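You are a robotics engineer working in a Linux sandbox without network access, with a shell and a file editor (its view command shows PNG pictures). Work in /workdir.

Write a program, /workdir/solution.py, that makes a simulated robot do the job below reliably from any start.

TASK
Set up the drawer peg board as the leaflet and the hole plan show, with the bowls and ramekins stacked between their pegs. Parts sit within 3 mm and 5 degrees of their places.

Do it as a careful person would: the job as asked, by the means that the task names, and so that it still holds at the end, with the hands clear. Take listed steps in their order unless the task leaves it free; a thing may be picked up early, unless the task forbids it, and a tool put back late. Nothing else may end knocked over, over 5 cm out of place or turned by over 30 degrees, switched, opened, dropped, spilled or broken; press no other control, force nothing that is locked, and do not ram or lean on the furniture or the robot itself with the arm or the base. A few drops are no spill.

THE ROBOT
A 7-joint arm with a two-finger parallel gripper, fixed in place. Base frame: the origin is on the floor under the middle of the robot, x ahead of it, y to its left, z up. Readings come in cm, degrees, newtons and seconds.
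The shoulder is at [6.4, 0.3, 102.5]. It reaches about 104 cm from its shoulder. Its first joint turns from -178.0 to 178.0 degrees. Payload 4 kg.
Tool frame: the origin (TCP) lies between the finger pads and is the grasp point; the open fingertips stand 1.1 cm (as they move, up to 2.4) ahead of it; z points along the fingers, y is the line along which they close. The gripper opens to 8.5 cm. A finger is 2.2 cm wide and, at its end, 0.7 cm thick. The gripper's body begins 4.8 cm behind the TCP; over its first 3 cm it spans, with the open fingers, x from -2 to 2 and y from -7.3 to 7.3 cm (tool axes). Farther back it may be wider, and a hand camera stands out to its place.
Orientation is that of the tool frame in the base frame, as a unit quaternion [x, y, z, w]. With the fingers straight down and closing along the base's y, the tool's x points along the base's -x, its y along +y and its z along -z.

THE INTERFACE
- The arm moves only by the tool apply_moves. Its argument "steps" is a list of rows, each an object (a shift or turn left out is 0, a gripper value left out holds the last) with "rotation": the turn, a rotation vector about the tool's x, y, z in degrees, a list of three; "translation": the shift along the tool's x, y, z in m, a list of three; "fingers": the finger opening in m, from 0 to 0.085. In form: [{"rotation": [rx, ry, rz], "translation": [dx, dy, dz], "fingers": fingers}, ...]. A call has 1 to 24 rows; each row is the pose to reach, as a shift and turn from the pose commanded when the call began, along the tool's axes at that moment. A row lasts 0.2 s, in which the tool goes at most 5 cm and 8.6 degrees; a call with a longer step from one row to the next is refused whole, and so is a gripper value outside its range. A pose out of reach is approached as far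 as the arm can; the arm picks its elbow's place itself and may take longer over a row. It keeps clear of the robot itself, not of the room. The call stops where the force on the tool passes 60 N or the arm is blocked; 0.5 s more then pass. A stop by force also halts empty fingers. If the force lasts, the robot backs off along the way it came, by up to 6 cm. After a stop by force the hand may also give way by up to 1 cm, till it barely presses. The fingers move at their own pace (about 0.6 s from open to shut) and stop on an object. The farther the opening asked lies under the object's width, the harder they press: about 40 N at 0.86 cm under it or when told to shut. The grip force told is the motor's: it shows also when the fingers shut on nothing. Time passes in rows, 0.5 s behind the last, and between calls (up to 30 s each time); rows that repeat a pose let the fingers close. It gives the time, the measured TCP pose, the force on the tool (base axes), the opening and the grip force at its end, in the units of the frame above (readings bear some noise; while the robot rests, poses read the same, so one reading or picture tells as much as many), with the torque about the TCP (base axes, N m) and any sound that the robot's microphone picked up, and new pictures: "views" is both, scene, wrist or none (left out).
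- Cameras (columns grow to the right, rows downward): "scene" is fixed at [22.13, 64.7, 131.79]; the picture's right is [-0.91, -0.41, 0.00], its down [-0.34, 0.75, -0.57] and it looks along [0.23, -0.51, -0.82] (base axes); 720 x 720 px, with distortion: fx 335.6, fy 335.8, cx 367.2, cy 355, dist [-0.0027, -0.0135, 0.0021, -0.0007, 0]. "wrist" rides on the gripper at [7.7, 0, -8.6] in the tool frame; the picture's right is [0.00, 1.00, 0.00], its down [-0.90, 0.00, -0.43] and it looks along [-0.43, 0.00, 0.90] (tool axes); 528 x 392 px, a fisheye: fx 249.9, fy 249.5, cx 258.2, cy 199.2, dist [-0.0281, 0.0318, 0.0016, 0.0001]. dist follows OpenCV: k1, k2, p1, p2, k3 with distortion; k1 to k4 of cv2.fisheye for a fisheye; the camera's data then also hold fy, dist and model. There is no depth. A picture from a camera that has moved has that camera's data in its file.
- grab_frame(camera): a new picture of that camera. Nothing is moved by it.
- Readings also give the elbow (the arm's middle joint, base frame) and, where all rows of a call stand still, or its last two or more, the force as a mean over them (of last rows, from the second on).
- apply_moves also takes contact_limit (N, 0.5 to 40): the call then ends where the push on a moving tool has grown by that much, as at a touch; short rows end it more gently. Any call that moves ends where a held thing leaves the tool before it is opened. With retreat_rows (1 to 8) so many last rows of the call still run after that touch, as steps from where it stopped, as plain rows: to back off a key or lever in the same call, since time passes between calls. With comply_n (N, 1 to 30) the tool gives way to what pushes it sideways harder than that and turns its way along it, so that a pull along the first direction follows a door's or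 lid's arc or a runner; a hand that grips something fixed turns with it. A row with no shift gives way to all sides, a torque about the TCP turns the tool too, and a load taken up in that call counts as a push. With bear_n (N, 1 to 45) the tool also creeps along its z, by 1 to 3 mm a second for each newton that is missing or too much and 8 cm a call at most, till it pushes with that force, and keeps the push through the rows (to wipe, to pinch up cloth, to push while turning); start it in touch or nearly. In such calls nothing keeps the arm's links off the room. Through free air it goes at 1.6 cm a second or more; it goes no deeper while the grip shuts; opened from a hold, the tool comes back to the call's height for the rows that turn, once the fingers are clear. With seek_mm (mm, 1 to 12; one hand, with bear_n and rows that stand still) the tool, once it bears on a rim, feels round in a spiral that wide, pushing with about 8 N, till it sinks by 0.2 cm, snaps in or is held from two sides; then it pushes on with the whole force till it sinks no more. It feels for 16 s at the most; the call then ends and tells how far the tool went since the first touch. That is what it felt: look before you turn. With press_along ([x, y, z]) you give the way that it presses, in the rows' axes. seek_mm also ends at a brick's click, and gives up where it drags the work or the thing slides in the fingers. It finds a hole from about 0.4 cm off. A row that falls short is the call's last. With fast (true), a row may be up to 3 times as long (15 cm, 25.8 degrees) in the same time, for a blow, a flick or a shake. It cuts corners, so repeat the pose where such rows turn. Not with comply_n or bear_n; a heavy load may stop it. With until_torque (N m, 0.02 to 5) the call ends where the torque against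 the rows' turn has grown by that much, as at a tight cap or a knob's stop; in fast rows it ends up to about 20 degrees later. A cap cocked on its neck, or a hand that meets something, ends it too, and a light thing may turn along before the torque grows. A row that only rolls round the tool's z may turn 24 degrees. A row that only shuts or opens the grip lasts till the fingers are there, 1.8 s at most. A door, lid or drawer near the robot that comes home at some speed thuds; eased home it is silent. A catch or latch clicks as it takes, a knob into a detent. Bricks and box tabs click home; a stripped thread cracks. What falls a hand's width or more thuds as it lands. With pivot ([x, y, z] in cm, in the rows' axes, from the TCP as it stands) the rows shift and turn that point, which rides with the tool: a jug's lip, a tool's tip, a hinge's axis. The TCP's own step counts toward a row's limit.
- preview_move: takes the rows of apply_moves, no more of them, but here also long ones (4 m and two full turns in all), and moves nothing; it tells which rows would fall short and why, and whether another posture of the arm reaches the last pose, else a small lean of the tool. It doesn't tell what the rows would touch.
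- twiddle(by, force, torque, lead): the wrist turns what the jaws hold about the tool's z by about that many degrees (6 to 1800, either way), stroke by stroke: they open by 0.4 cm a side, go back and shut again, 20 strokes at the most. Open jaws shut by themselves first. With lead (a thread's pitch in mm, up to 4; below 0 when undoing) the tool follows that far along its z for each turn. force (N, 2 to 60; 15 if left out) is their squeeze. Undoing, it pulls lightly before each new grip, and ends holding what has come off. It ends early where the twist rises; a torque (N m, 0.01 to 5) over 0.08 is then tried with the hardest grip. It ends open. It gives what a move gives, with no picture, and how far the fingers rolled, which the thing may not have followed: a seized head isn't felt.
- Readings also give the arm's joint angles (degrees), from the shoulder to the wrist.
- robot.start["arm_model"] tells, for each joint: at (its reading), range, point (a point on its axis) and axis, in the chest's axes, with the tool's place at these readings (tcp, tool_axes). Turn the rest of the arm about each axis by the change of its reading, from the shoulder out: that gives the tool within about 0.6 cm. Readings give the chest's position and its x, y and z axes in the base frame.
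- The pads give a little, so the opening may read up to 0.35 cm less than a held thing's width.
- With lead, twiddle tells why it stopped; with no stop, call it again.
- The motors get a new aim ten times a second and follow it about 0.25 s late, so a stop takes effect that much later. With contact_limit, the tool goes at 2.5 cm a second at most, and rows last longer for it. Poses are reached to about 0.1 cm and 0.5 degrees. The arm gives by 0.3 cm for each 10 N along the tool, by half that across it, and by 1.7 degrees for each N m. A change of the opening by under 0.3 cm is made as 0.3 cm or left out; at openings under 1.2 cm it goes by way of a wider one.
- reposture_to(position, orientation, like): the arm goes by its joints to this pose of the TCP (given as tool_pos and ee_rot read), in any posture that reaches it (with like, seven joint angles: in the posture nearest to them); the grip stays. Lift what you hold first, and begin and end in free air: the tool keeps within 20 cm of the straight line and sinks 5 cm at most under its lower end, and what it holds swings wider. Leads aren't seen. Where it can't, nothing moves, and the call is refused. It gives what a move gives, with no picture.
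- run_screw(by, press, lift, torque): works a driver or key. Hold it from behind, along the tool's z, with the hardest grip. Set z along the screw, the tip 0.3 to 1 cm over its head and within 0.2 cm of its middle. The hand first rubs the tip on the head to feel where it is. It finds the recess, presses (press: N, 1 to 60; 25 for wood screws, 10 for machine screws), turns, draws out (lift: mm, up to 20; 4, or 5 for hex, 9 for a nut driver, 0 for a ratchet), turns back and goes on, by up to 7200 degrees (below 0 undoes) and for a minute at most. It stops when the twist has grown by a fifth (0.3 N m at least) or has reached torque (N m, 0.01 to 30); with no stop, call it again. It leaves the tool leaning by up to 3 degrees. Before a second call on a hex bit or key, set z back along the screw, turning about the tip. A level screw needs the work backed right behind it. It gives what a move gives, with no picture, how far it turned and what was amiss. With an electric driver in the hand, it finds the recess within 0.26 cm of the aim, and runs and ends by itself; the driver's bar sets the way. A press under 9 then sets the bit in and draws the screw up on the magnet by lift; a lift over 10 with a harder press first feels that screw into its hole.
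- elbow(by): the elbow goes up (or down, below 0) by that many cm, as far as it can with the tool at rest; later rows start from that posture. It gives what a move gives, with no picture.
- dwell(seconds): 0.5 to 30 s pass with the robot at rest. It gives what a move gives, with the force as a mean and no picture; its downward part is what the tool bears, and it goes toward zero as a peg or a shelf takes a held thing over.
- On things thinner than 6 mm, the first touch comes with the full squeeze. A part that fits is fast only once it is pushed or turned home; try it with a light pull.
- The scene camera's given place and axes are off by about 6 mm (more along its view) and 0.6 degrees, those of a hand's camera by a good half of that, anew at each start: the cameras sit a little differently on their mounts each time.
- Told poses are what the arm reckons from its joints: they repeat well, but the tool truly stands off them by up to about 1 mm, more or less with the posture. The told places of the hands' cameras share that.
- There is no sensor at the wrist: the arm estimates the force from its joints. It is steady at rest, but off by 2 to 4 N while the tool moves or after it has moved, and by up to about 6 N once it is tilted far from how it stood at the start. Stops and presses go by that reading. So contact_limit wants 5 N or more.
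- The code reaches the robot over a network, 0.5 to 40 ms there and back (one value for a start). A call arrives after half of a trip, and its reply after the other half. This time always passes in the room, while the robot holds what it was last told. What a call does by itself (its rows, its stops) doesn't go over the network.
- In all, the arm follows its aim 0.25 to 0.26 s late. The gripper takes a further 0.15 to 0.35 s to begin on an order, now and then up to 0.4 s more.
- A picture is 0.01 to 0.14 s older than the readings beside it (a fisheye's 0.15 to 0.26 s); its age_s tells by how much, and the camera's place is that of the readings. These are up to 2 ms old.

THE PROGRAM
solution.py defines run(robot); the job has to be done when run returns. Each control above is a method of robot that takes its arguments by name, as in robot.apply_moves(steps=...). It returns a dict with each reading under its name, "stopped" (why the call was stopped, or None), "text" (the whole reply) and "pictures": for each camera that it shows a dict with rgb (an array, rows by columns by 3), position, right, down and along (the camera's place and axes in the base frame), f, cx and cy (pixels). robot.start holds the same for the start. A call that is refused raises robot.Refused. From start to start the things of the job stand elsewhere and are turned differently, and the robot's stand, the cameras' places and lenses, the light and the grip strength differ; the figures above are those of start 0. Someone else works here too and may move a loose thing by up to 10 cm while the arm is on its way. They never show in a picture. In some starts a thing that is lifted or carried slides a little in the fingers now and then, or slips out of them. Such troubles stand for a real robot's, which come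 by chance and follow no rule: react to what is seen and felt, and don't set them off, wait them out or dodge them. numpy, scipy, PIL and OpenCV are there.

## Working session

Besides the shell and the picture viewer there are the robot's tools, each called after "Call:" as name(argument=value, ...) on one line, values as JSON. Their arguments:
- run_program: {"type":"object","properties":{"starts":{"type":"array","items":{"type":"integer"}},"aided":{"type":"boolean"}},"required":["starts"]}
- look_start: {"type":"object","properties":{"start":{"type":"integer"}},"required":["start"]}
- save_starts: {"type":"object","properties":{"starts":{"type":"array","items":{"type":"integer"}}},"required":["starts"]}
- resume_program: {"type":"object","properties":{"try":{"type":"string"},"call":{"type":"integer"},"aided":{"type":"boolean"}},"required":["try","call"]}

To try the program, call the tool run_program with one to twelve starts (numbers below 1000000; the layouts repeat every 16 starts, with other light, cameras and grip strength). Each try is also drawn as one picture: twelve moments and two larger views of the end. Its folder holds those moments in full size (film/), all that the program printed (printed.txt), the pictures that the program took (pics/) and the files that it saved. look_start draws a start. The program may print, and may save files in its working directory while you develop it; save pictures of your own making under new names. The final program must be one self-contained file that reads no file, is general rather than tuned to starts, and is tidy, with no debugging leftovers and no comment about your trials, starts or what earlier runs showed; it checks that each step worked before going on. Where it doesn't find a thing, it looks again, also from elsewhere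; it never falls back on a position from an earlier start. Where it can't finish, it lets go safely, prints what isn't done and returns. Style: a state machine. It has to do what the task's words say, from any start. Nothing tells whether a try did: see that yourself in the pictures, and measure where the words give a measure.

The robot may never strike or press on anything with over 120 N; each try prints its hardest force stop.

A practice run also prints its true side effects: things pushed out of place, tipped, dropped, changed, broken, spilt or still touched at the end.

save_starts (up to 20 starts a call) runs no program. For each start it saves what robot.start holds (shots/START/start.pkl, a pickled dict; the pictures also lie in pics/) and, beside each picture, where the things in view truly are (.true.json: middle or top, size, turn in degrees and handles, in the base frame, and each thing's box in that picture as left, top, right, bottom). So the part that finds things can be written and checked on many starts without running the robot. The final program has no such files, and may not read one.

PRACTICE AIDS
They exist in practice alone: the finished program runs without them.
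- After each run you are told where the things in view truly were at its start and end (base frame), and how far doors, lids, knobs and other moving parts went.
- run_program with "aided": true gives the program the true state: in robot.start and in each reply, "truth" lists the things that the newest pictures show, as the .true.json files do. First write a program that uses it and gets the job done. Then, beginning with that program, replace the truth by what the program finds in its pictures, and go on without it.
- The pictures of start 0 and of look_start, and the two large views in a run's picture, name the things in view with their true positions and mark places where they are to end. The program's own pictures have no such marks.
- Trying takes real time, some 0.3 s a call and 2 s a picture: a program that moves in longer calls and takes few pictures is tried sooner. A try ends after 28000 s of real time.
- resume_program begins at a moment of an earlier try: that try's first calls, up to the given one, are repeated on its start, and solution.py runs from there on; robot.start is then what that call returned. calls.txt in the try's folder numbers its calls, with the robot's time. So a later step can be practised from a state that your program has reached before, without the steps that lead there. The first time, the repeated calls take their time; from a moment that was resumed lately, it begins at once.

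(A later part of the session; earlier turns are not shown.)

```bash
cd /workdir; cat src/50_arm.py src/60_room.py src/70_plan.py
```

```text
class Halted(Exception):
    """A move ended before its goal."""


class Arm:
    """Moves the arm by poses in the base frame, and keeps its commanded and its measured pose."""

    def __init__(self, robot):
        self.robot = robot
        model = robot.start["arm_model"]
        points = np.array(model["point"], float)
        self.shoulder = points[1] + robot.start["chest position"]
        self.upper_arm, self.forearm = np.linalg.norm(points[[3, 5]] - points[[1, 3]], axis=1)
        self.hand_length = np.linalg.norm(points[5] - model["tcp"])
        self.note(robot.start)
        self.aim, self.aim_axes = self.position, self.axes
        self.fingers = min(self.opening, WIDE)

    def note(self, reply):
        self.reply = reply
        self.position = np.array(reply["tool_pos"], float)
        self.axes = Rotation.from_quat(reply["ee_rot"]).as_matrix()
        self.opening = float(reply["opening"])

    def azimuth(self, point):
        return heading(point - self.shoulder)

    def joints_for(self, position, axes, slack=2.5):
        """Joint angles for a pose with the elbow straight up, or None where the arm cannot well take it."""
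        wrist = position - self.hand_length * axes[:, 2] - self.shoulder
        span, a, b = np.linalg.norm(wrist), self.upper_arm, self.forearm
        if not 0.39 * (a + b) < span < a + b - slack or np.hypot(*wrist[:2]) < 18:
            return None
        bend = np.degrees(np.arccos((span ** 2 - a * a - b * b) / (2 * a * b)))
        tilt = np.degrees(np.arccos(wrist[2] / span) - np.arccos((span ** 2 + a * a - b * b) / (2 * a * span)))
        hand = (turn("z", heading(wrist)) @ turn("y", tilt + bend)).T @ axes @ turn("z", 180)
        swing = (heading(hand[:, 2]) + 90) % 180 - 90
        hand = turn("z", -swing) @ hand
        nod = np.degrees(np.arctan2(hand[0, 2], hand[2, 2]))
        roll = -heading((turn("y", -nod) @ hand)[:, 0])
        if abs(nod) > 110 or abs(roll) > 160:
            return None
        return np.array([heading(wrist), tilt, 0.0, bend, -swing, nod, roll])

    def elbow_offset(self):
        """How far the elbow has wandered sideways."""
        outward = turn("z", self.azimuth(self.position - self.hand_length * self.axes[:, 2]))
        return abs((self.reply["elbow"] - self.shoulder) @ outward[:, 1])

    def rows(self, poses):
        return [{"translation": ((position - self.aim) @ self.aim_axes / 100).tolist(),
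                 "rotation": Rotation.from_matrix(self.aim_axes.T @ axes).as_rotvec(degrees=True).tolist(),
                 "fingers": self.fingers / 100} for position, axes in poses]

    def can_follow(self, path):
        return "fall short" not in self.robot.preview_move(steps=self.rows(path))["text"]

    def send(self, poses, **options):
        self.note(self.robot.apply_moves(steps=self.rows(poses), **options))
        self.aim, self.aim_axes = poses[-1]
        return self.reply["stopped"]

    def halt(self, why):
        self.aim, self.aim_axes = self.position, self.axes
        raise Halted(why)

    def go(self, *path, step=4.0, picture=False):
        """Moves through poses (position, axes), easing in and out of each; may end with a sharp picture."""
        poses = between([(self.aim, self.aim_axes), *path], step)
        poses += poses[-1:] * (3 if picture else 0)
        for first in range(0, len(poses), 24):
            stopped = self.send(poses[first:first + 24], **{"views": "wrist"} if picture and first + 24 >= len(poses) else {})
            if stopped or np.linalg.norm(self.position - self.aim) > 1.2 or angle_between(self.axes, self.aim_axes) > 4:
                self.halt(stopped or "the arm fell short")
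        self.aim = self.aim + 0.2 * (self.position - self.aim)

    def shift(self, by, **options):
        self.go((self.aim + by, self.aim_axes), **options)

    def feel(self, by, limit, step=0.5):
        """Moves slowly in a straight line, up to a touch of `limit` newtons; tells whether there was one."""
        start, way = self.aim, unit(by)
        count = min(23, int(np.linalg.norm(by) / step) + 1)
        poses = [(start + by * (k + 1) / count, self.aim_axes) for k in range(count)]
        stopped = self.send(poses + poses[-1:], contact_limit=limit)
        if stopped and "now the measured" in stopped:
            self.halt(stopped)
        if stopped:
            self.aim = start + way * ((self.position - start) @ way)
        return bool(stopped)

    def bring(self, point, target, limit, step=0.5):
        """Feels its way until a point that rides with the tool is at the target; tells of a touch."""
        return self.feel(target - (self.aim + self.position) / 2 - self.axes @ point, limit, step)

    def grip(self, opening):
        self.fingers = opening
        self.send([(self.aim, self.aim_axes)] * 2)

    def repose(self, position, axes):
        """Goes to a pose by the joints, into the posture with the elbow straight up."""
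        like = self.joints_for(position, axes, 0.5)
        if like is None:
            raise Halted("no posture for the pose")
        self.note(self.robot.reposture_to(position=position.tolist(), like=like.tolist(),
                                          orientation=Rotation.from_matrix(axes).as_quat().tolist()))
        self.aim, self.aim_axes = position, axes
        if self.reply["stopped"]:
            self.halt(self.reply["stopped"])


PEG_HOLES = "A1 C1 A4 C4 C5 C7 E5 E7 A8 B7 B9 C8".split()
STACKS = {BLUE: (2, (-10.0, -4.0)), TEAL: (3, (4.0, 4.0)), RAMEKIN: (3, (12.0, -4.0))}
BOARD_THICKNESS = 1.5


class Slab(NamedTuple):
    """A flat block on the table, by the middle of its top."""
    centre: np.ndarray
    axes: np.ndarray
    half_size: tuple

    def beside(self, points):
        """How far the points are outside its plan; below zero inside."""
        return (np.abs((points - self.centre) @ self.axes[:, :2]) - self.half_size).max(-1)

    def distance(self, points):
        return np.maximum(self.beside(points), points[..., 2] - self.centre[2])


class Room:
    """What is known of the table: the board, the parts on it and beside it, the rack, and all else."""

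    def __init__(self, board):
        self.board = board
        self.seated = set()
        self.stacked = dict.fromkeys(STACKS, 0)
        self.loose = []
        self.rack = None
        self.clutter = None
        self.on_table = np.zeros((0, 2))

    @property
    def table(self):
        return self.board.centre[2] - BOARD_THICKNESS

    def plate(self):
        return Slab(self.board.point([0, -0.25, 0]), self.board.axes, (18.5, 10.75))

    def slabs(self):
        return [self.plate()] + ([self.rack] if self.rack else [])

    def peg_at(self, hole):
        return Part(PEG, self.board.hole(hole) + PEG.height * UP)

    def dish_at(self, kind, level):
        return Part(kind, self.board.point([*STACKS[kind][1], kind.height + level * kind.step]))

    def parts(self):
        return ([self.peg_at(hole) for hole in self.seated] + self.loose
                + [self.dish_at(kind, level) for kind, count in self.stacked.items() for level in range(count)])

    def ceiling(self):
        """The height above which the way is free."""
        return max([self.board.centre[2] + PEG.height] + [part.surface()[:, 2].max() for part in self.parts()])

    def missing(self):
        """What is still to do, in the leaflet's order: the kind, and its hole or its level in the stack."""
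        return ([(PEG, hole) for hole in PEG_HOLES if hole not in self.seated]
                + [(kind, level) for kind, (count, _) in STACKS.items() for level in range(self.stacked[kind], count)])

    def place_of(self, kind, slot):
        return self.peg_at(slot) if kind is PEG else self.dish_at(kind, slot)

    def clutter_gap(self, points):
        """The least gap between these points and the things that are no part of the job, up to 6 cm."""
        return 6.0 if self.clutter is None else min(6.0, self.clutter.query(points, distance_upper_bound=6)[0].min())

    def clearance(self, points, ignored=()):
        """The least gap between these points and anything known; flat ground counts as a little farther."""
        points = points[points[:, 2] < self.table + 30]
        if not len(points):
            return 9.0
        gaps = [points[:, 2].min() - self.table + 0.5] + [slab.distance(points).min() + 0.5 for slab in self.slabs()]
        gaps.append(self.clutter_gap(points) - 1.0)
        low = points[points[:, 2] < self.board.centre[2] + 13]
        for part in self.parts() if len(low) else ():
            near = low[np.abs(low[:, :2] - part.middle[:2]).max(1) < 9]
            if len(near) and not any(part is other or np.allclose(part.top, other.top) for other in ignored):
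                gaps.append(part.distance(near).min())
        return float(min(gaps))

    def note_rack(self, pegs):
        tops = np.array([peg.top for peg in pegs])
        axes = turn("z", heading(np.linalg.svd(tops - tops.mean(0))[2][0]))
        along = (tops - tops.mean(0)) @ axes[:, 0]
        centre = tops.mean(0) + axes[:, 0] * (along.max() + along.min()) / 2 - PEG.height * UP
        self.rack = Slab(centre, axes, (np.ptp(along) / 2 + 2.5, 2.2))

    def note_clutter(self, points):
        """Keeps those raised points that belong to no known part, with all that lies below them."""
        for slab in self.slabs():
            points = points[slab.beside(points) > 2.0]
        for part in self.parts():
            points = points[np.hypot(*(points - part.middle)[:, :2].T) > part.kind.radius + 1.0]
        points = points[cKDTree(points).query_ball_point(points, 2.5, return_length=True) >= 3]
        columns = np.concatenate([points - drop * UP for drop in (0, 2, 4, 6)])
        self.clutter = cKDTree(columns[columns[:, 2] > self.table + 0.5]) if len(points) else None

    def free_spots(self, radius):
        """Spots on the table or the board with bare ground this far round them, the roomiest first."""
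        outline_points = [slab.centre + slab.axes @ [a * slab.half_size[0], b * slab.half_size[1], 0]
                          for slab in self.slabs() for a in (-1, 1) for b in (-1, 1)]
        known = Delaunay(np.concatenate([self.on_table, np.array(outline_points)[:, :2]]))
        spots = plane_points(self.board.centre, self.board.axes, (45, 30), 0.4).reshape(-1, 3)
        spots = spots[known.find_simplex(spots[:, :2]) >= 0]
        plate = self.plate().beside(spots)
        spots[plate > 0, 2] = self.table
        room = [np.abs(plate)] + [slab.beside(spots) for slab in self.slabs()[1:]]
        room += [part.distance(spots * [1, 1, 0] + part.top[2] * UP) for part in self.parts()]
        if self.clutter is not None:
            room.append(self.clutter.query(spots + 2 * UP)[0] - 2.0)
        room = np.min(room, axis=0)
        order = np.argsort(-room)
        return spots[order][room[order] > radius]


class Stance(NamedTuple):
    """Where the hand takes or leaves a part, its opening there, and the way along which it comes and goes empty."""
    position: np.ndarray
    axes: np.ndarray
    opening: float
    way: np.ndarray
    cost: float = 0.0


PINCH_DEPTH = {BLUE: 1.15, TEAL: 1.0}
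SLIDE_ROOM = {PEG: PIN + 1.5, BLUE: 1.0, TEAL: 1.0, RAMEKIN: 1.0}
LET_GO = {PEG: 3.0, BLUE: 1.4, TEAL: 1.4, RAMEKIN: 6.3}


def pinch_point(bowl, side):
    """Where the middle between two fingers lies that pinch the rim on this side."""
    return bowl.top + unit(side - (side @ bowl.up) * bowl.up) * (bowl.kind.radius - 0.27)


def centred(part):
    """A part, in the tool's frame, as the shutting fingers move it to their middle."""
    if part.kind in PINCH_DEPTH:
        return Part(part.kind, part.top - [0, pinch_point(part, -part.top * [0, 1, 0])[1], 0], part.up)
    return Part(part.kind, part.top * [1, 0, 1], unit(part.up * [1, 0, 1]))


def bowl_grasps(bowl, outward):
    """Pinches of the rim, with the fingers along the wall."""
    tilt = righting(UP, bowl.up)
    for swing in range(-120, 121, 15):
        for side in (1, -1):
            axes = tilt @ hand_axes(outward + swing + 90 * side, 0, side * WALL_SLOPE)
            lip = pinch_point(bowl, -tilt @ turn("z", outward + swing)[:, 0])
            position = lip + (PINCH_DEPTH[bowl.kind] - fingertip_reach(0.5)) * axes[:, 2]
            yield Stance(position, axes, 2.6, axes[:, 2], abs(swing) / 30 + 0.7 * (side < 0))


def upright_grasps(part, outward):
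    """Grips across the top of a standing peg or ramekin."""
    tilt = righting(UP, part.up)
    for pitch in range(0, 41, 5):
        for swing in range(-120, 121, 30):
            axes = tilt @ hand_axes(outward + swing, pitch)
            if part.kind is PEG:
                position, opening = part.top - 0.8 * part.up, 3.4
            else:
                position, opening = part.top - 0.9 * part.up - 1.3 * axes[:, 2], 7.0
            yield Stance(position, axes, opening, -part.up, pitch / 5 + abs(swing) / 60)


def lying_grasps(peg, to_stand_up):
    """Grips across a lying peg: slanted ones at its top, by which it can be stood up, or else any."""
    if to_stand_up:
        options = [(0, pitch, 1.6, abs(pitch - 55) / 10) for pitch in range(35, 61, 5)]
    else:
        options = [(swing, pitch, along, abs(pitch) / 20 + abs(along - 4) / 2) for swing in (0, 180)
                   for pitch in (-15, 0, 15, 30, 45) for along in (1.2, 2.6, 4.0, 5.4, 6.8)]
    for swing, pitch, along, cost in options:
        axes = hand_axes(heading(-peg.up) + swing, pitch)
        sine, cosine = np.sin(np.radians(pitch)), np.cos(np.radians(pitch))
        x = -0.6 * np.clip(pitch / 30, -1, 1)
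        on_pad = np.array([x, 0.0, fingertip_reach(2.0) - (0.75 - (1.1 - abs(x)) * abs(sine)) / cosine])
        for opening in (3.4, 2.7):
            yield Stance(peg.top - along * peg.up - axes @ on_pad, axes, opening, -UP, cost + 3.4 - opening)


class Planner:
    """Chooses poses and paths that the arm reaches and that keep the hand clear of everything."""

    def __init__(self, arm, room, camera):
        self.arm, self.room, self.camera = arm, room, camera
        self.failed = []

    def hand(self, opening):
        return hand_points(round(opening, 1), tuple(self.camera))

    def rated(self, stance, ignored, least):
        """The stance with the cost of its tightness and awkwardness added, or None if it will not do."""
        arm, above = self.arm, stance.position - 3 * stance.way
        above = np.array([*above[:2], max(above[2], stance.position[2] + 10)])
        joints = arm.joints_for(stance.position, stance.axes)
        if joints is None or arm.joints_for(above, stance.axes) is None:
            return None
        hand = self.hand(stance.opening) @ stance.axes.T
        stops = [stance.position - back * stance.way for back in (0, 1.5, 3)] + [stance.position + 2 * UP, (above + stance.position) / 2]
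        swept = np.concatenate([hand + stop for stop in stops])
        gap = self.room.clearance(swept, ignored)
        if gap < least:
            return None
        tightness = 5 * max(0.0, 0.9 - gap) + 0.5 * max(0.0, 5.0 - self.room.clutter_gap(swept))
        repeats = sum(2 * (angle_between(stance.axes, other.axes) < 12) + 3 * (stance.axes[:, 1] @ other.axes[:, 1]) ** 2
                      for other in self.failed if np.linalg.norm(stance.position - other.position) < 2.5)
        return stance._replace(cost=stance.cost + abs(joints[6]) / 150 + abs(joints[4]) / 60 + tightness + repeats)

    def ranked(self, stances, ignored, least):
        rated = (self.rated(stance, ignored, least) for stance in stances)
        return sorted((stance for stance in rated if stance), key=lambda stance: stance.cost)

    def grasps(self, part, direct=True):
        outward = self.arm.azimuth(part.top)
        if part.kind in PINCH_DEPTH:
            stances = bowl_grasps(part, outward)
        elif part.kind is PEG and part.lean > 45:
            stances = lying_grasps(part, direct)
        else:
            stances = upright_grasps(part, outward)
        return self.ranked(stances, [part], 0.3)

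    def stance_for(self, held, goal, axes):
        """The stance, turned as little as can be from `axes`, that puts the held part on its goal."""
        axes = righting(axes @ held.up, goal.up) @ axes
        way = axes[:, 2] if held.kind in PINCH_DEPTH else -UP
        return Stance(goal.top - axes @ held.top, axes, LET_GO[held.kind], way)

    def placing(self, held, goal, axes, ignored=()):
        """The best stance for putting a held part on its goal, or None."""
        if goal.lean > 45:
            options = [turn("z", heading(goal.up) - heading(axes @ held.up)) @ axes]
        else:
            axes = self.stance_for(held, goal, axes).axes
            square = self.room.board.yaw - heading(axes[:, 1])
            options = [turn("z", square + angle) @ axes for angle in range(0, 360, 15)]
        below = [self.room.dish_at(held.kind, level) for level in range(self.room.stacked.get(held.kind, 0))]
        stances = self.ranked((self.stance_for(held, goal, option) for option in options), [*ignored, *below],
                              -0.2 if held.kind is RAMEKIN else 0.15)
        return stances[0] if stances else None

    def direct(self, part, goal):
        """The best grasp by which the part can go straight to its goal, or None."""
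        hopeless = set()
        for grasp in self.grasps(part):
            held = part.within(grasp.position, grasp.axes)
            key = tuple(np.round(held.up, 2) + 0.0)
            if key not in hopeless and self.placing(held, goal, grasp.axes, [part]):
                return grasp
            hopeless.add(key)
        return None

    def rests(self, kind, lying):
        """Ways in which a part of this kind could rest somewhere else for a while."""
        for spot in self.room.free_spots(3.0 if lying else kind.radius + 1.0)[:40]:
            for swing in (0, -40, 40, -80, 80) if lying else (0,):
                up = -turn("z", self.arm.azimuth(spot) + swing)[:, 0] if lying else UP
                rest = Part(kind, spot + (kind.radius * UP + kind.height / 2 * up if lying else kind.height * UP), up)
                if not lying or all(slab.distance(rest.surface()).min() > -0.1 for slab in self.room.slabs()):
                    yield rest

    def relay(self, held, axes, goal, ignored=()):
        """A rest for a held part from which it can go straight to its goal (if it has one), or None."""
        lying = held.kind is PEG
        for rest in self.rests(held.kind, lying):
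            if goal and not lying and flat_distance(rest.top, self.arm.shoulder) > 68:
                continue
            if (self.room.clearance(rest.surface() + UP, ignored) > 1.0 and self.placing(held, rest, axes, ignored)
                    and (goal is None or self.direct(rest, goal))):
                return rest
        return None

    def path(self, position, axes, held):
        """Poses that lead to this one: straight if that is clear, else over the top of everything."""
        arm, room = self.arm, self.room
        cloud = self.hand(max(arm.fingers, arm.opening))
        if held:
            cloud = np.concatenate([cloud, held.surface(), [held.foot - SLIDE_ROOM[held.kind] * UP]])
        ends = [(arm.aim, arm.aim_axes), (position, axes)]
        twists = [wrap(heading((righting(a[:, 2], -UP) @ a)[:, 0]) - arm.azimuth(p)) for p, a in ends]
        level = room.ceiling() + 1.2 - min((cloud @ a.T)[:, 2].min() for _, a in ends)
        needed = min(1.0, *(room.clearance(p + cloud @ a.T) - 0.2 for p, a in ends))
        options = [[ends[1]]] if abs(twists[1] - twists[0]) < 100 and flat_distance(arm.aim, position) < 30 else []
        for rise, pull in ((0, 0), (2, 8), (6, 16)):
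            first, last = (np.array([*p[:2], max(p[2], level + rise)]) for p, _ in ends)
            middle = (first + last) / 2
            outward = unit((middle - arm.shoulder) * [1, 1, 0])
            middle += outward * (max(flat_distance(middle, arm.shoulder) - pull, 36.0) - flat_distance(middle, arm.shoulder))
            slant = righting(-UP, unit(arm.aim_axes[:, 2] + axes[:, 2]))
            turning = [(middle, slant @ hand_axes(arm.azimuth(middle) + np.mean(twists)))]
            plain = pull == 0 and abs(twists[1] - twists[0]) < 100 and flat_distance((first + last) / 2, arm.shoulder) > 30
            options.append([(first, arm.aim_axes), *([] if plain else turning), (last, axes), ends[1]])
        best = None
        for path in options:
            poses = between([ends[0], *path], 2.5)
            gap = min(room.clearance(p + cloud @ a.T) for p, a in poses)
            if gap >= needed and all(arm.joints_for(p, a, 1.0) is not None for p, a in path[1:]):
                return path
            if len(path) > 1 and (best is None or gap > best[0] + 0.3):
                best = gap, path
        return best[1]

    def hover(self, stance, held=None):
        """The position above a stance at which the hand and its load are clear of everything."""
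        cloud = self.hand(stance.opening) if held is None else np.concatenate([self.hand(stance.opening), held.surface()])
        depth = -(cloud @ stance.axes.T)[:, 2].min() + (SLIDE_ROOM[held.kind] if held else 0.0)
        above = stance.position - (0 if held else 3) * stance.way
        return np.array([*above[:2], max(above[2], self.room.ceiling() + 1.3 + depth)])

    def vantage(self, point, pitch, aside=0.0):
        """A pose with the camera at this point, or as near to it as the arm gets."""
        axes = hand_axes(self.arm.azimuth(point), pitch)
        outward = turn("z", self.arm.azimuth(point))[:, 0]
        position = point - axes @ self.camera
        for shift in sorted(range(-40, 21, 2), key=abs):
            pose = position + shift * outward, axes
            if (self.arm.joints_for(*pose, 4.0) is not None and self.room.clearance(pose[0] + self.hand(WIDE) @ axes.T) > 2.0
                    and flat_distance(pose[0] - self.arm.hand_length * axes[:, 2], self.arm.shoulder) > 23):
                return pose[0] + aside * axes[:, 1], axes
        raise Halted("no vantage point")
```

```bash
cd /workdir; cat src/10_geometry.py src/20_board.py src/25_hand.py src/30_colour.py
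```

```text
from collections import Counter
from copy import copy
from enum import Enum, auto
from functools import lru_cache
from typing import NamedTuple

import cv2
import numpy as np
from scipy.optimize import least_squares
from scipy.spatial import Delaunay, cKDTree
from scipy.spatial.transform import Rotation

UP = np.array([0.0, 0.0, 1.0])
PITCH = 4.0
HOLE_RADIUS = 0.43
GRID = np.array([[PITCH * (c - 4), PITCH * (r - 2), 0.0] for r in range(5) for c in range(9)])
DOTS = GRID + 0.06 * UP


def turn(axis, degrees):
    return spin(np.radians(degrees) * np.eye(3)["xyz".index(axis)])


def spin(rotation_vector):
    return cv2.Rodrigues(np.asarray(rotation_vector, float))[0]


def unit(v):
    return v / np.linalg.norm(v, axis=-1, keepdims=True)


def dot(a, b):
    return (a * b).sum(-1, keepdims=True)


def circle(normal, count):
    """Unit vectors all round, square to the normal."""
    a = unit(np.cross(normal, [0.6, 0.8, 0.0] if abs(normal[2]) > 0.3 else UP))
    angle = np.arange(count) * 2 * np.pi / count
    return np.outer(np.cos(angle), a) + np.outer(np.sin(angle), np.cross(normal, a))


def wrap(degrees):
    return (degrees + 180.0) % 360.0 - 180.0


def heading(v):
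    return float(np.degrees(np.arctan2(v[1], v[0])))


def flat_distance(a, b):
    return float(np.hypot(a[0] - b[0], a[1] - b[1]))


def angle_between(a, b):
    return float(np.degrees(np.arccos(np.clip((np.trace(a.T @ b) - 1) / 2, -1, 1))))


def righting(direction, wanted):
    """The smallest turn that brings one direction onto another."""
    axis = np.cross(direction, wanted)
    size = np.linalg.norm(axis)
    return spin(axis / max(size, 1e-9) * np.arctan2(size, direction @ wanted))


def between(path, step):
    """Poses at most `step` cm and 7.5 degrees apart along a path of poses, slowing down at each of them."""
    poses = []
    for (position, axes), (goal, goal_axes) in zip(path, path[1:]):
        swing = Rotation.from_matrix(axes.T @ goal_axes).as_rotvec()
        count = int(max(np.linalg.norm(goal - position) / step, np.degrees(np.linalg.norm(swing)) / 7.5) + 0.999)
        pace = np.array([0.5, *np.ones(count - 1), 0.5, 0.0] if count > 1 else [1.0, 0.0])
        poses += [(position + part * (goal - position), axes @ spin(part * swing)) for part in np.cumsum(pace) / pace.sum()]
    return poses


def hand_axes(facing, pitch=0.0, roll=0.0):
    """Tool axes with the fingers down and the camera on the side of the compass angle `facing`.

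    A pitch swings the fingertips toward the camera's side, a roll toward the tool's +y.
    """
    return turn("z", facing) @ np.diag([1.0, -1.0, -1.0]) @ turn("y", pitch) @ turn("x", -roll)


class View:
    """A picture with its camera; `mount` corrects the told place (turn and shift in camera axes)."""

    def __init__(self, picture, mount=np.zeros(6)):
        self.picture = picture
        self.rgb = np.asarray(picture["rgb"], np.float32)
        u, _, vt = np.linalg.svd(np.array([picture["right"], picture["down"], picture["along"]], float).T)
        self.told_axes = u @ vt
        self.told_place = np.array(picture["position"], float)
        self.focal = np.array([picture["f"], picture.get("fy", picture["f"])], float)
        self.middle = np.array([picture["cx"], picture["cy"]], float)
        self.dist = np.zeros(5)
        told = np.asarray(picture.get("dist", []), float)
        self.dist[:len(told)] = told
        self.fisheye = picture.get("model") == "fisheye"
        self.clear = np.ones(self.rgb.shape[:2], np.uint8)
        self.set_mount(mount)

    def set_mount(self, mount):
        self.axes = self.told_axes @ spin(mount[:3])
        self.place = self.told_place + self.told_axes @ mount[3:]

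    def project(self, points):
        c = (np.asarray(points, float) - self.place) @ self.axes
        k = self.dist
        if self.fisheye:
            r = np.maximum(np.hypot(c[..., 0], c[..., 1]), 1e-9)
            t = np.minimum(np.arctan2(r, c[..., 2]), 1.6)
            t2 = t * t
            plane = c[..., :2] * (t * (1 + t2 * (k[0] + t2 * (k[1] + t2 * (k[2] + t2 * k[3])))) / r)[..., None]
        else:
            plane = c[..., :2] / np.maximum(c[..., 2:], 1e-3)
            x, y = plane[..., 0], plane[..., 1]
            r2 = np.minimum(x * x + y * y, 3.0)
            gain = 1 + r2 * (k[0] + r2 * (k[1] + r2 * k[4]))
            x, y = np.clip(x, -3, 3), np.clip(y, -3, 3)
            plane = np.stack([x * gain + 2 * k[2] * x * y + k[3] * (r2 + 2 * x * x),
                              y * gain + 2 * k[3] * x * y + k[2] * (r2 + 2 * y * y)], -1)
        return plane * self.focal + self.middle

    def at_pixels(self, image, pixels):
        """Values of an image of this view at these pixels, and which of them are in clear sight."""
        shape = pixels.shape[:-1]
        grid = np.clip(pixels, -9, 9999).astype(np.float32).reshape(-1, shape[-1], 2)
        values = cv2.remap(image, grid, None, cv2.INTER_LINEAR, borderMode=cv2.BORDER_REPLICATE)
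        seen = cv2.remap(self.clear, grid, None, cv2.INTER_NEAREST) > 0
        return values.reshape(shape + image.shape[2:]), seen.reshape(shape)

    def at(self, image, points):
        return self.at_pixels(image, self.project(points))


class Board:
    """The peg board: the top of its middle hole, and the heading from column 1 to column 9."""

    def __init__(self, centre, yaw):
        self.centre = np.array(centre, float)
        self.yaw = float(yaw)
        self.axes = turn("z", yaw)

    def point(self, local):
        return self.centre + np.asarray(local, float) @ self.axes.T

    def local(self, points):
        return (np.asarray(points, float) - self.centre) @ self.axes

    def hole(self, name):
        return self.point(GRID[9 * "ABCDE".index(name[0]) + int(name[1]) - 1])


def plane_points(centre, axes, half_size, per_cm):
    """A raster of points on a level plane."""
    u, v = (np.arange(-int(h * per_cm), int(h * per_cm) + 1) / per_cm for h in half_size)
    return centre + u[None, :, None] * axes[:, 0] + v[:, None, None] * axes[:, 1]


def measure_holes(view, board):
    """Indices and exact pixels of those holes that show cleanly near where `board` puts them."""
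    patch = plane_points(np.zeros(3), np.eye(3), (0.9, 0.9), 15)
    reach = np.hypot(patch[..., 0], patch[..., 1])
    ring = (reach > 0.66) & (reach < 0.86)
    spots = board.point(DOTS)
    red = np.ascontiguousarray(view.rgb[..., 0])
    for window in (0.9, 0.75, 0.65, 0.65):
        values, seen = view.at(red, spots[:, None, None] + patch)
        wood = np.maximum(np.median(values[:, ring], axis=1), 1.0)[:, None, None]
        dark = np.clip((0.85 * wood - values) / (0.55 * wood), 0, 1) * (reach < window)
        area = dark.sum((1, 2))
        spots = spots + (dark[..., None] * patch).sum((1, 2)) / np.maximum(area, 1e-6)[:, None]
    radius = np.sqrt(area / np.pi) / 15
    clean = (values[:, ring] < 0.62 * wood[:, 0]).mean(1) < 0.03
    good = seen.all((1, 2)) & clean & (wood[:, 0, 0] > 45) & (np.abs(radius - HOLE_RADIUS) < 0.1)
    return np.flatnonzero(good), view.project(spots[good])


def dark_dots(view, centre, half_size):
    """Places of hole-sized dark dots on a bright ground, taken to lie level with `centre`."""
    points = plane_points(centre, np.eye(3), (half_size, half_size), 5)
    red, seen = view.at(np.ascontiguousarray(view.rgb[..., 0]), points)
    core = cv2.GaussianBlur(red, (0, 0), 1.0)
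    ring = np.zeros((11, 11), np.uint8)
    cv2.circle(ring, (5, 5), 5, 1, 1)
    ground = cv2.erode(cv2.GaussianBlur(red, (0, 0), 0.7), ring)
    lowest = core <= cv2.erode(core, np.ones((7, 7), np.uint8))
    return points[lowest & seen & (core < 0.86 * ground) & (ground > 50)]


def grow_lattice(dots, seed):
    """Dots that continue a square cross of neighbours round the seed, and their lattice indices."""
    offsets = dots[:, :2] - dots[seed, :2]
    length = np.hypot(*offsets.T)
    near = offsets[(length > 0.75 * PITCH) & (length < 1.3 * PITCH)]
    for a in near:
        cross = np.array([[-a[1], a[0]], -a])
        gaps = np.linalg.norm(near[None] - cross[:, None], axis=2)
        if gaps.min(1).max() > 0.6:
            continue
        basis, origin = np.array([a, near[gaps[0].argmin()]]), np.zeros(2)
        for reach in (1, 2, 4, 8, 8):
            exact = (offsets - origin) @ np.linalg.inv(basis)
            index = np.round(exact)
            member = (np.abs(exact - index).max(1) < 0.13) & (np.abs(index).max(1) <= reach)
            design = np.column_stack([index[member], np.ones(member.sum())])
            if np.linalg.matrix_rank(design) < 3:
                return None
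            solved = np.linalg.lstsq(design, offsets[member], rcond=None)[0]
            basis, origin = solved[:2], solved[2]
            if np.linalg.det(basis) < 0.4 * PITCH ** 2:
                return None
        return np.flatnonzero(member), index[member].astype(int)
    return None


def fit_board(view, board, holes, pixels, free_height):
    """The board that best explains these hole pixels, and the median misfit in pixels."""
    def moved(x):
        return Board(board.centre + [x[0], x[1], x[3] if free_height else 0.0], board.yaw + x[2])

    fit = least_squares(lambda x: (view.project(moved(x).point(DOTS[holes])) - pixels).ravel(),
                        np.zeros(3 + free_height), loss="soft_l1", f_scale=0.5)
    return moved(fit.x), float(np.median(np.hypot(*fit.fun.reshape(-1, 2).T)))


def outline_fit(view, board):
    """How well the green front edge and the bare wood at the other edges agree with `board`."""
    run = np.linspace(-1, 1, 25)
    front = np.column_stack([17 * run, 0 * run - 10.3, 0 * run])
    others = np.concatenate([np.column_stack([17 * run, 0 * run + 10.0, 0 * run]),
                             np.column_stack([0 * run - 18.0, 8 * run, 0 * run]),
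                             np.column_stack([0 * run + 18.0, 8 * run, 0 * run])])
    colours, seen = view.at(view.rgb, board.point(front))
    green = seen & (colours[:, 1] > 1.05 * colours[:, 0])
    colours, seen = view.at(view.rgb, board.point(others))
    inner, _ = view.at(view.rgb, board.point(GRID[:8] + [2, 6, 0]))
    wood = np.median(inner[:, 2] / (inner[:, 0] + 1))
    foreign = seen & (colours[:, 2] / (colours[:, 0] + 1) > wood + 0.17) & (colours[:, 0] > 50)
    return green.mean() - foreign.mean()


def find_board(view, around, half_size, least=14):
    """Searches a picture for the grid of holes; gives the board and its count of holes, or None."""
    dots = dark_dots(view, around, half_size)
    spent = np.zeros(len(dots), bool)
    found = []
    for seed in range(len(dots)):
        lattice = None if spent[seed] else grow_lattice(dots, seed)
        if lattice is None or len(lattice[0]) < least:
            continue
        members, index = lattice
        spent[members] = True
        windows = []
        for _ in range(4):
            index = np.column_stack([index[:, 1], -index[:, 0]])
            for column in range(index[:, 0].min() - 4, index[:, 0].max()):
                for row in range(index[:, 1].min() - 2, index[:, 1].max()):
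                    cell = index - [column, row]
                    inside = (cell >= 0).all(1) & (cell < [9, 5]).all(1)
                    windows.append((inside.sum(), members[inside], cell[inside] @ [1, 9]))
        most = max(w[0] for w in windows)
        for count, member, holes in windows:
            if count < max(least, most - 1):
                continue
            seen, model = dots[member, 0] + 1j * dots[member, 1], GRID[holes, 0] + 1j * GRID[holes, 1]
            yaw = np.angle(np.vdot(model - model.mean(), seen - seen.mean()))
            centre = seen.mean() - np.exp(1j * yaw) * model.mean()
            board = Board([centre.real, centre.imag, around[2]], np.degrees(yaw))
            board, misfit = fit_board(view, board, holes, view.project(dots[member]), True)
            if misfit < 1.6:
                found.append((count + 10 * outline_fit(view, board), board, count))
    if not found:
        return None
    return max(found, key=lambda f: f[0])[1:]


def fit_mount(sights, board, mount=None):
    """Fits the board, and the camera's mount unless it is given, to the holes seen in several views.

    `sights` holds for each view the indices and pixels of its holes. Gives mount, board and misfit in pixels.
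    """
    def unpacked(x):
        return x[4:] if mount is None else mount, Board(board.centre + x[:3], board.yaw + x[3])

    def misfit(x):
        trial_mount, trial_board = unpacked(x)
        for view, _, _ in sights:
            view.set_mount(trial_mount)
        return np.concatenate([(view.project(trial_board.point(DOTS[holes])) - pixels).ravel() for view, holes, pixels in sights])

    x = least_squares(misfit, np.zeros(10 if mount is None else 4), loss="soft_l1", f_scale=0.3).x
    return *unpacked(x), float(np.percentile(np.abs(misfit(x)), 80))


WIDE = 8.5


def fingertip_reach(opening):
    """How far the fingertips stand ahead of the TCP; they swing forward as they close."""
    return np.sqrt(5.75 ** 2 - (opening / 2 - 0.57) ** 2) - 3.3


def finger_parts(opening):
    """The fingers as prisms along the tool's x: (half width, corners in y and z)."""
    y, z = opening / 2, fingertip_reach(opening)
    driver = np.array([5.5, -6.35]) + opening / 8.5 * np.array([0.7, -2.35])
    one = [(1.1, [(y, z), (y + 0.8, z), (y + 0.8, z - 3.75), (y, z - 3.75)]),
           (1.4, [(y, z - 3.6), (y + 1.3, z - 3.3), (y + 3.1, z - 4.7), (y + 3.1, z - 5.7), (y + 0.2, z - 5.7)]),
           (1.95, [(y + 0.05, z - 3.9), (y + 1.2, z - 3.9), (2.0, -8.6), (0.6, -8.6)]),
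           (1.4, [(y + 3.1, z - 4.7), driver + [1.0, 0.6], driver + [1.0, -0.7], (2.5, -9.9), (2.0, -8.6),
                  (y + 1.2, z - 3.9)])]
    return [(half, np.array(corners) * [side, 1]) for half, corners in one for side in (-1, 1)]


def prism_points(half, corners, spacing):
    """Points along all edges of a prism."""
    ring = np.concatenate([np.linspace(a, b, int(np.linalg.norm(b - a) / spacing) + 2)[:-1]
                           for a, b in zip(corners, np.roll(corners, -1, 0))])
    return np.concatenate([np.column_stack([np.full(len(ring), x), ring]) for x in (-half, 0.0, half)])


def mask_hand(view, position, axes, opening):
    """Strikes the hand and the fisheye's black corners from the view's clear sight."""
    rows, columns = np.indices(view.clear.shape)
    view.clear = (np.hypot(columns - view.middle[0], rows - view.middle[1]) < 262).astype(np.uint8)
    hidden = np.zeros_like(view.clear)
    palm = (2.0, np.array([(-3.6, -5.9), (3.6, -5.9), (3.6, -9.5), (-3.6, -9.5)]))
    for half, corners in finger_parts(opening) + [palm]:
        pixels = view.project(position + prism_points(half, corners, 1.0) @ axes.T)
        cv2.fillConvexPoly(hidden, cv2.convexHull(np.round(pixels).astype(np.int32)), 1)
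    view.clear[cv2.dilate(hidden, np.ones((3, 3), np.uint8)) > 0] = 0
    return view


@lru_cache(maxsize=None)
def hand_points(opening, camera):
    """Points all over the fingers, the hand and its camera, in the tool's frame."""
    def block(low, high):
        return np.stack(np.meshgrid(*np.linspace(low, high, 4).T), -1).reshape(-1, 3)

    fingers = [prism_points(half, corners, 0.8) for half, corners in finger_parts(opening)]
    body = [(3.75 if depth < 15 else 4.7) * circle(UP, 18) - depth * UP for depth in np.arange(7.0, 34.0, 2.0)]
    fittings = [block(np.add(camera, [-1.7, -1.6, -2.4]), np.add(camera, [2.2, 1.6, 1.2])),
                block([3.5, -1.2, -12.0], [camera[0], 1.2, -9.5]), block([-5.6, -2.5, -13.0], [-3.0, 2.5, -8.8]),
                block([3.0, -4.5, -20.0], [8.0, 4.5, -15.0])]
    return np.concatenate(fingers + body + fittings)


def table_grey(view, board):
    """The colour of the bare table round the board, which serves as this camera's neutral."""
    local = plane_points(np.array([0.0, -0.25, -1.5]), np.eye(3), (23.0, 15.0), 2).reshape(-1, 3)
    local = local[(np.abs(local[:, 0]) > 20.5) | (np.abs(local[:, 1]) > 13.0)]
    colours, seen = view.at(view.rgb, board.point(local))
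    colours = colours[seen & (colours.min(1) > 30) & (colours.max(1) < 250)]
    tint = np.median(colours / colours[:, 1:2], axis=0)
    return tint / tint.mean()


def ramp(x, low, high):
    return np.clip((x - low) / (high - low), 0.0, 1.0)


def paint(view, grey):
    """Gives the view a soft mask and a strength image for each kind of part."""
    view.even = cv2.GaussianBlur(view.rgb, (0, 0), 0.6) / grey.astype(np.float32)
    r, g, b = cv2.split(view.even)
    soft = cv2.GaussianBlur(view.even, (0, 0), 0.7) + 4.0
    x, y = np.log(soft[..., 0] / soft[..., 1]), np.log(soft[..., 2] / soft[..., 1])
    lit = ramp(soft.max(2), 20, 32)
    view.mask = {
        "blue bowl": lit * ramp(y, 0.14, 0.26) * ramp(-x, 0.0, 0.08),
        "teal bowl": lit * ramp(-x, 0.14, 0.28) * ramp(y, -0.26, -0.16) * ramp(-y - 0.4 * x, -0.1, 0.0),
        "ramekin": lit * ramp(-y, 0.45, 0.62) * ramp(x, 0.03, 0.1) * ramp(-x - 0.12 * y, -0.36, -0.3),
        "peg": ramp(soft.max(2), 11, 17) * ramp(x + 0.35 * y, 0.05, 0.11) * ramp(y, -0.68, -0.54) * ramp(-x, -0.62, -0.5),
    }
    view.tone = np.log(view.even + 12.0)
    view.strength = {"blue bowl": b - r, "teal bowl": g - r, "ramekin": r + g - 1.3 * b, "peg": view.even}
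    return view


def peak_place(response):
    """The exact place of the highest value in each row."""
    best = response[:, 1:-1].argmax(1) + 1
    rows = np.arange(len(response))
    left, top, right = (response[rows, best + k] for k in (-1, 0, 1))
    return best + np.clip(0.5 * (left - right) / np.minimum(left - 2 * top + right, -1e-6), -0.5, 0.5), top


def peaks(score, span, least):
    """Where an image is the highest within a square of this span, and above `least`."""
    return (score >= cv2.dilate(score, np.ones((span, span), np.uint8))) & (score > least)
```

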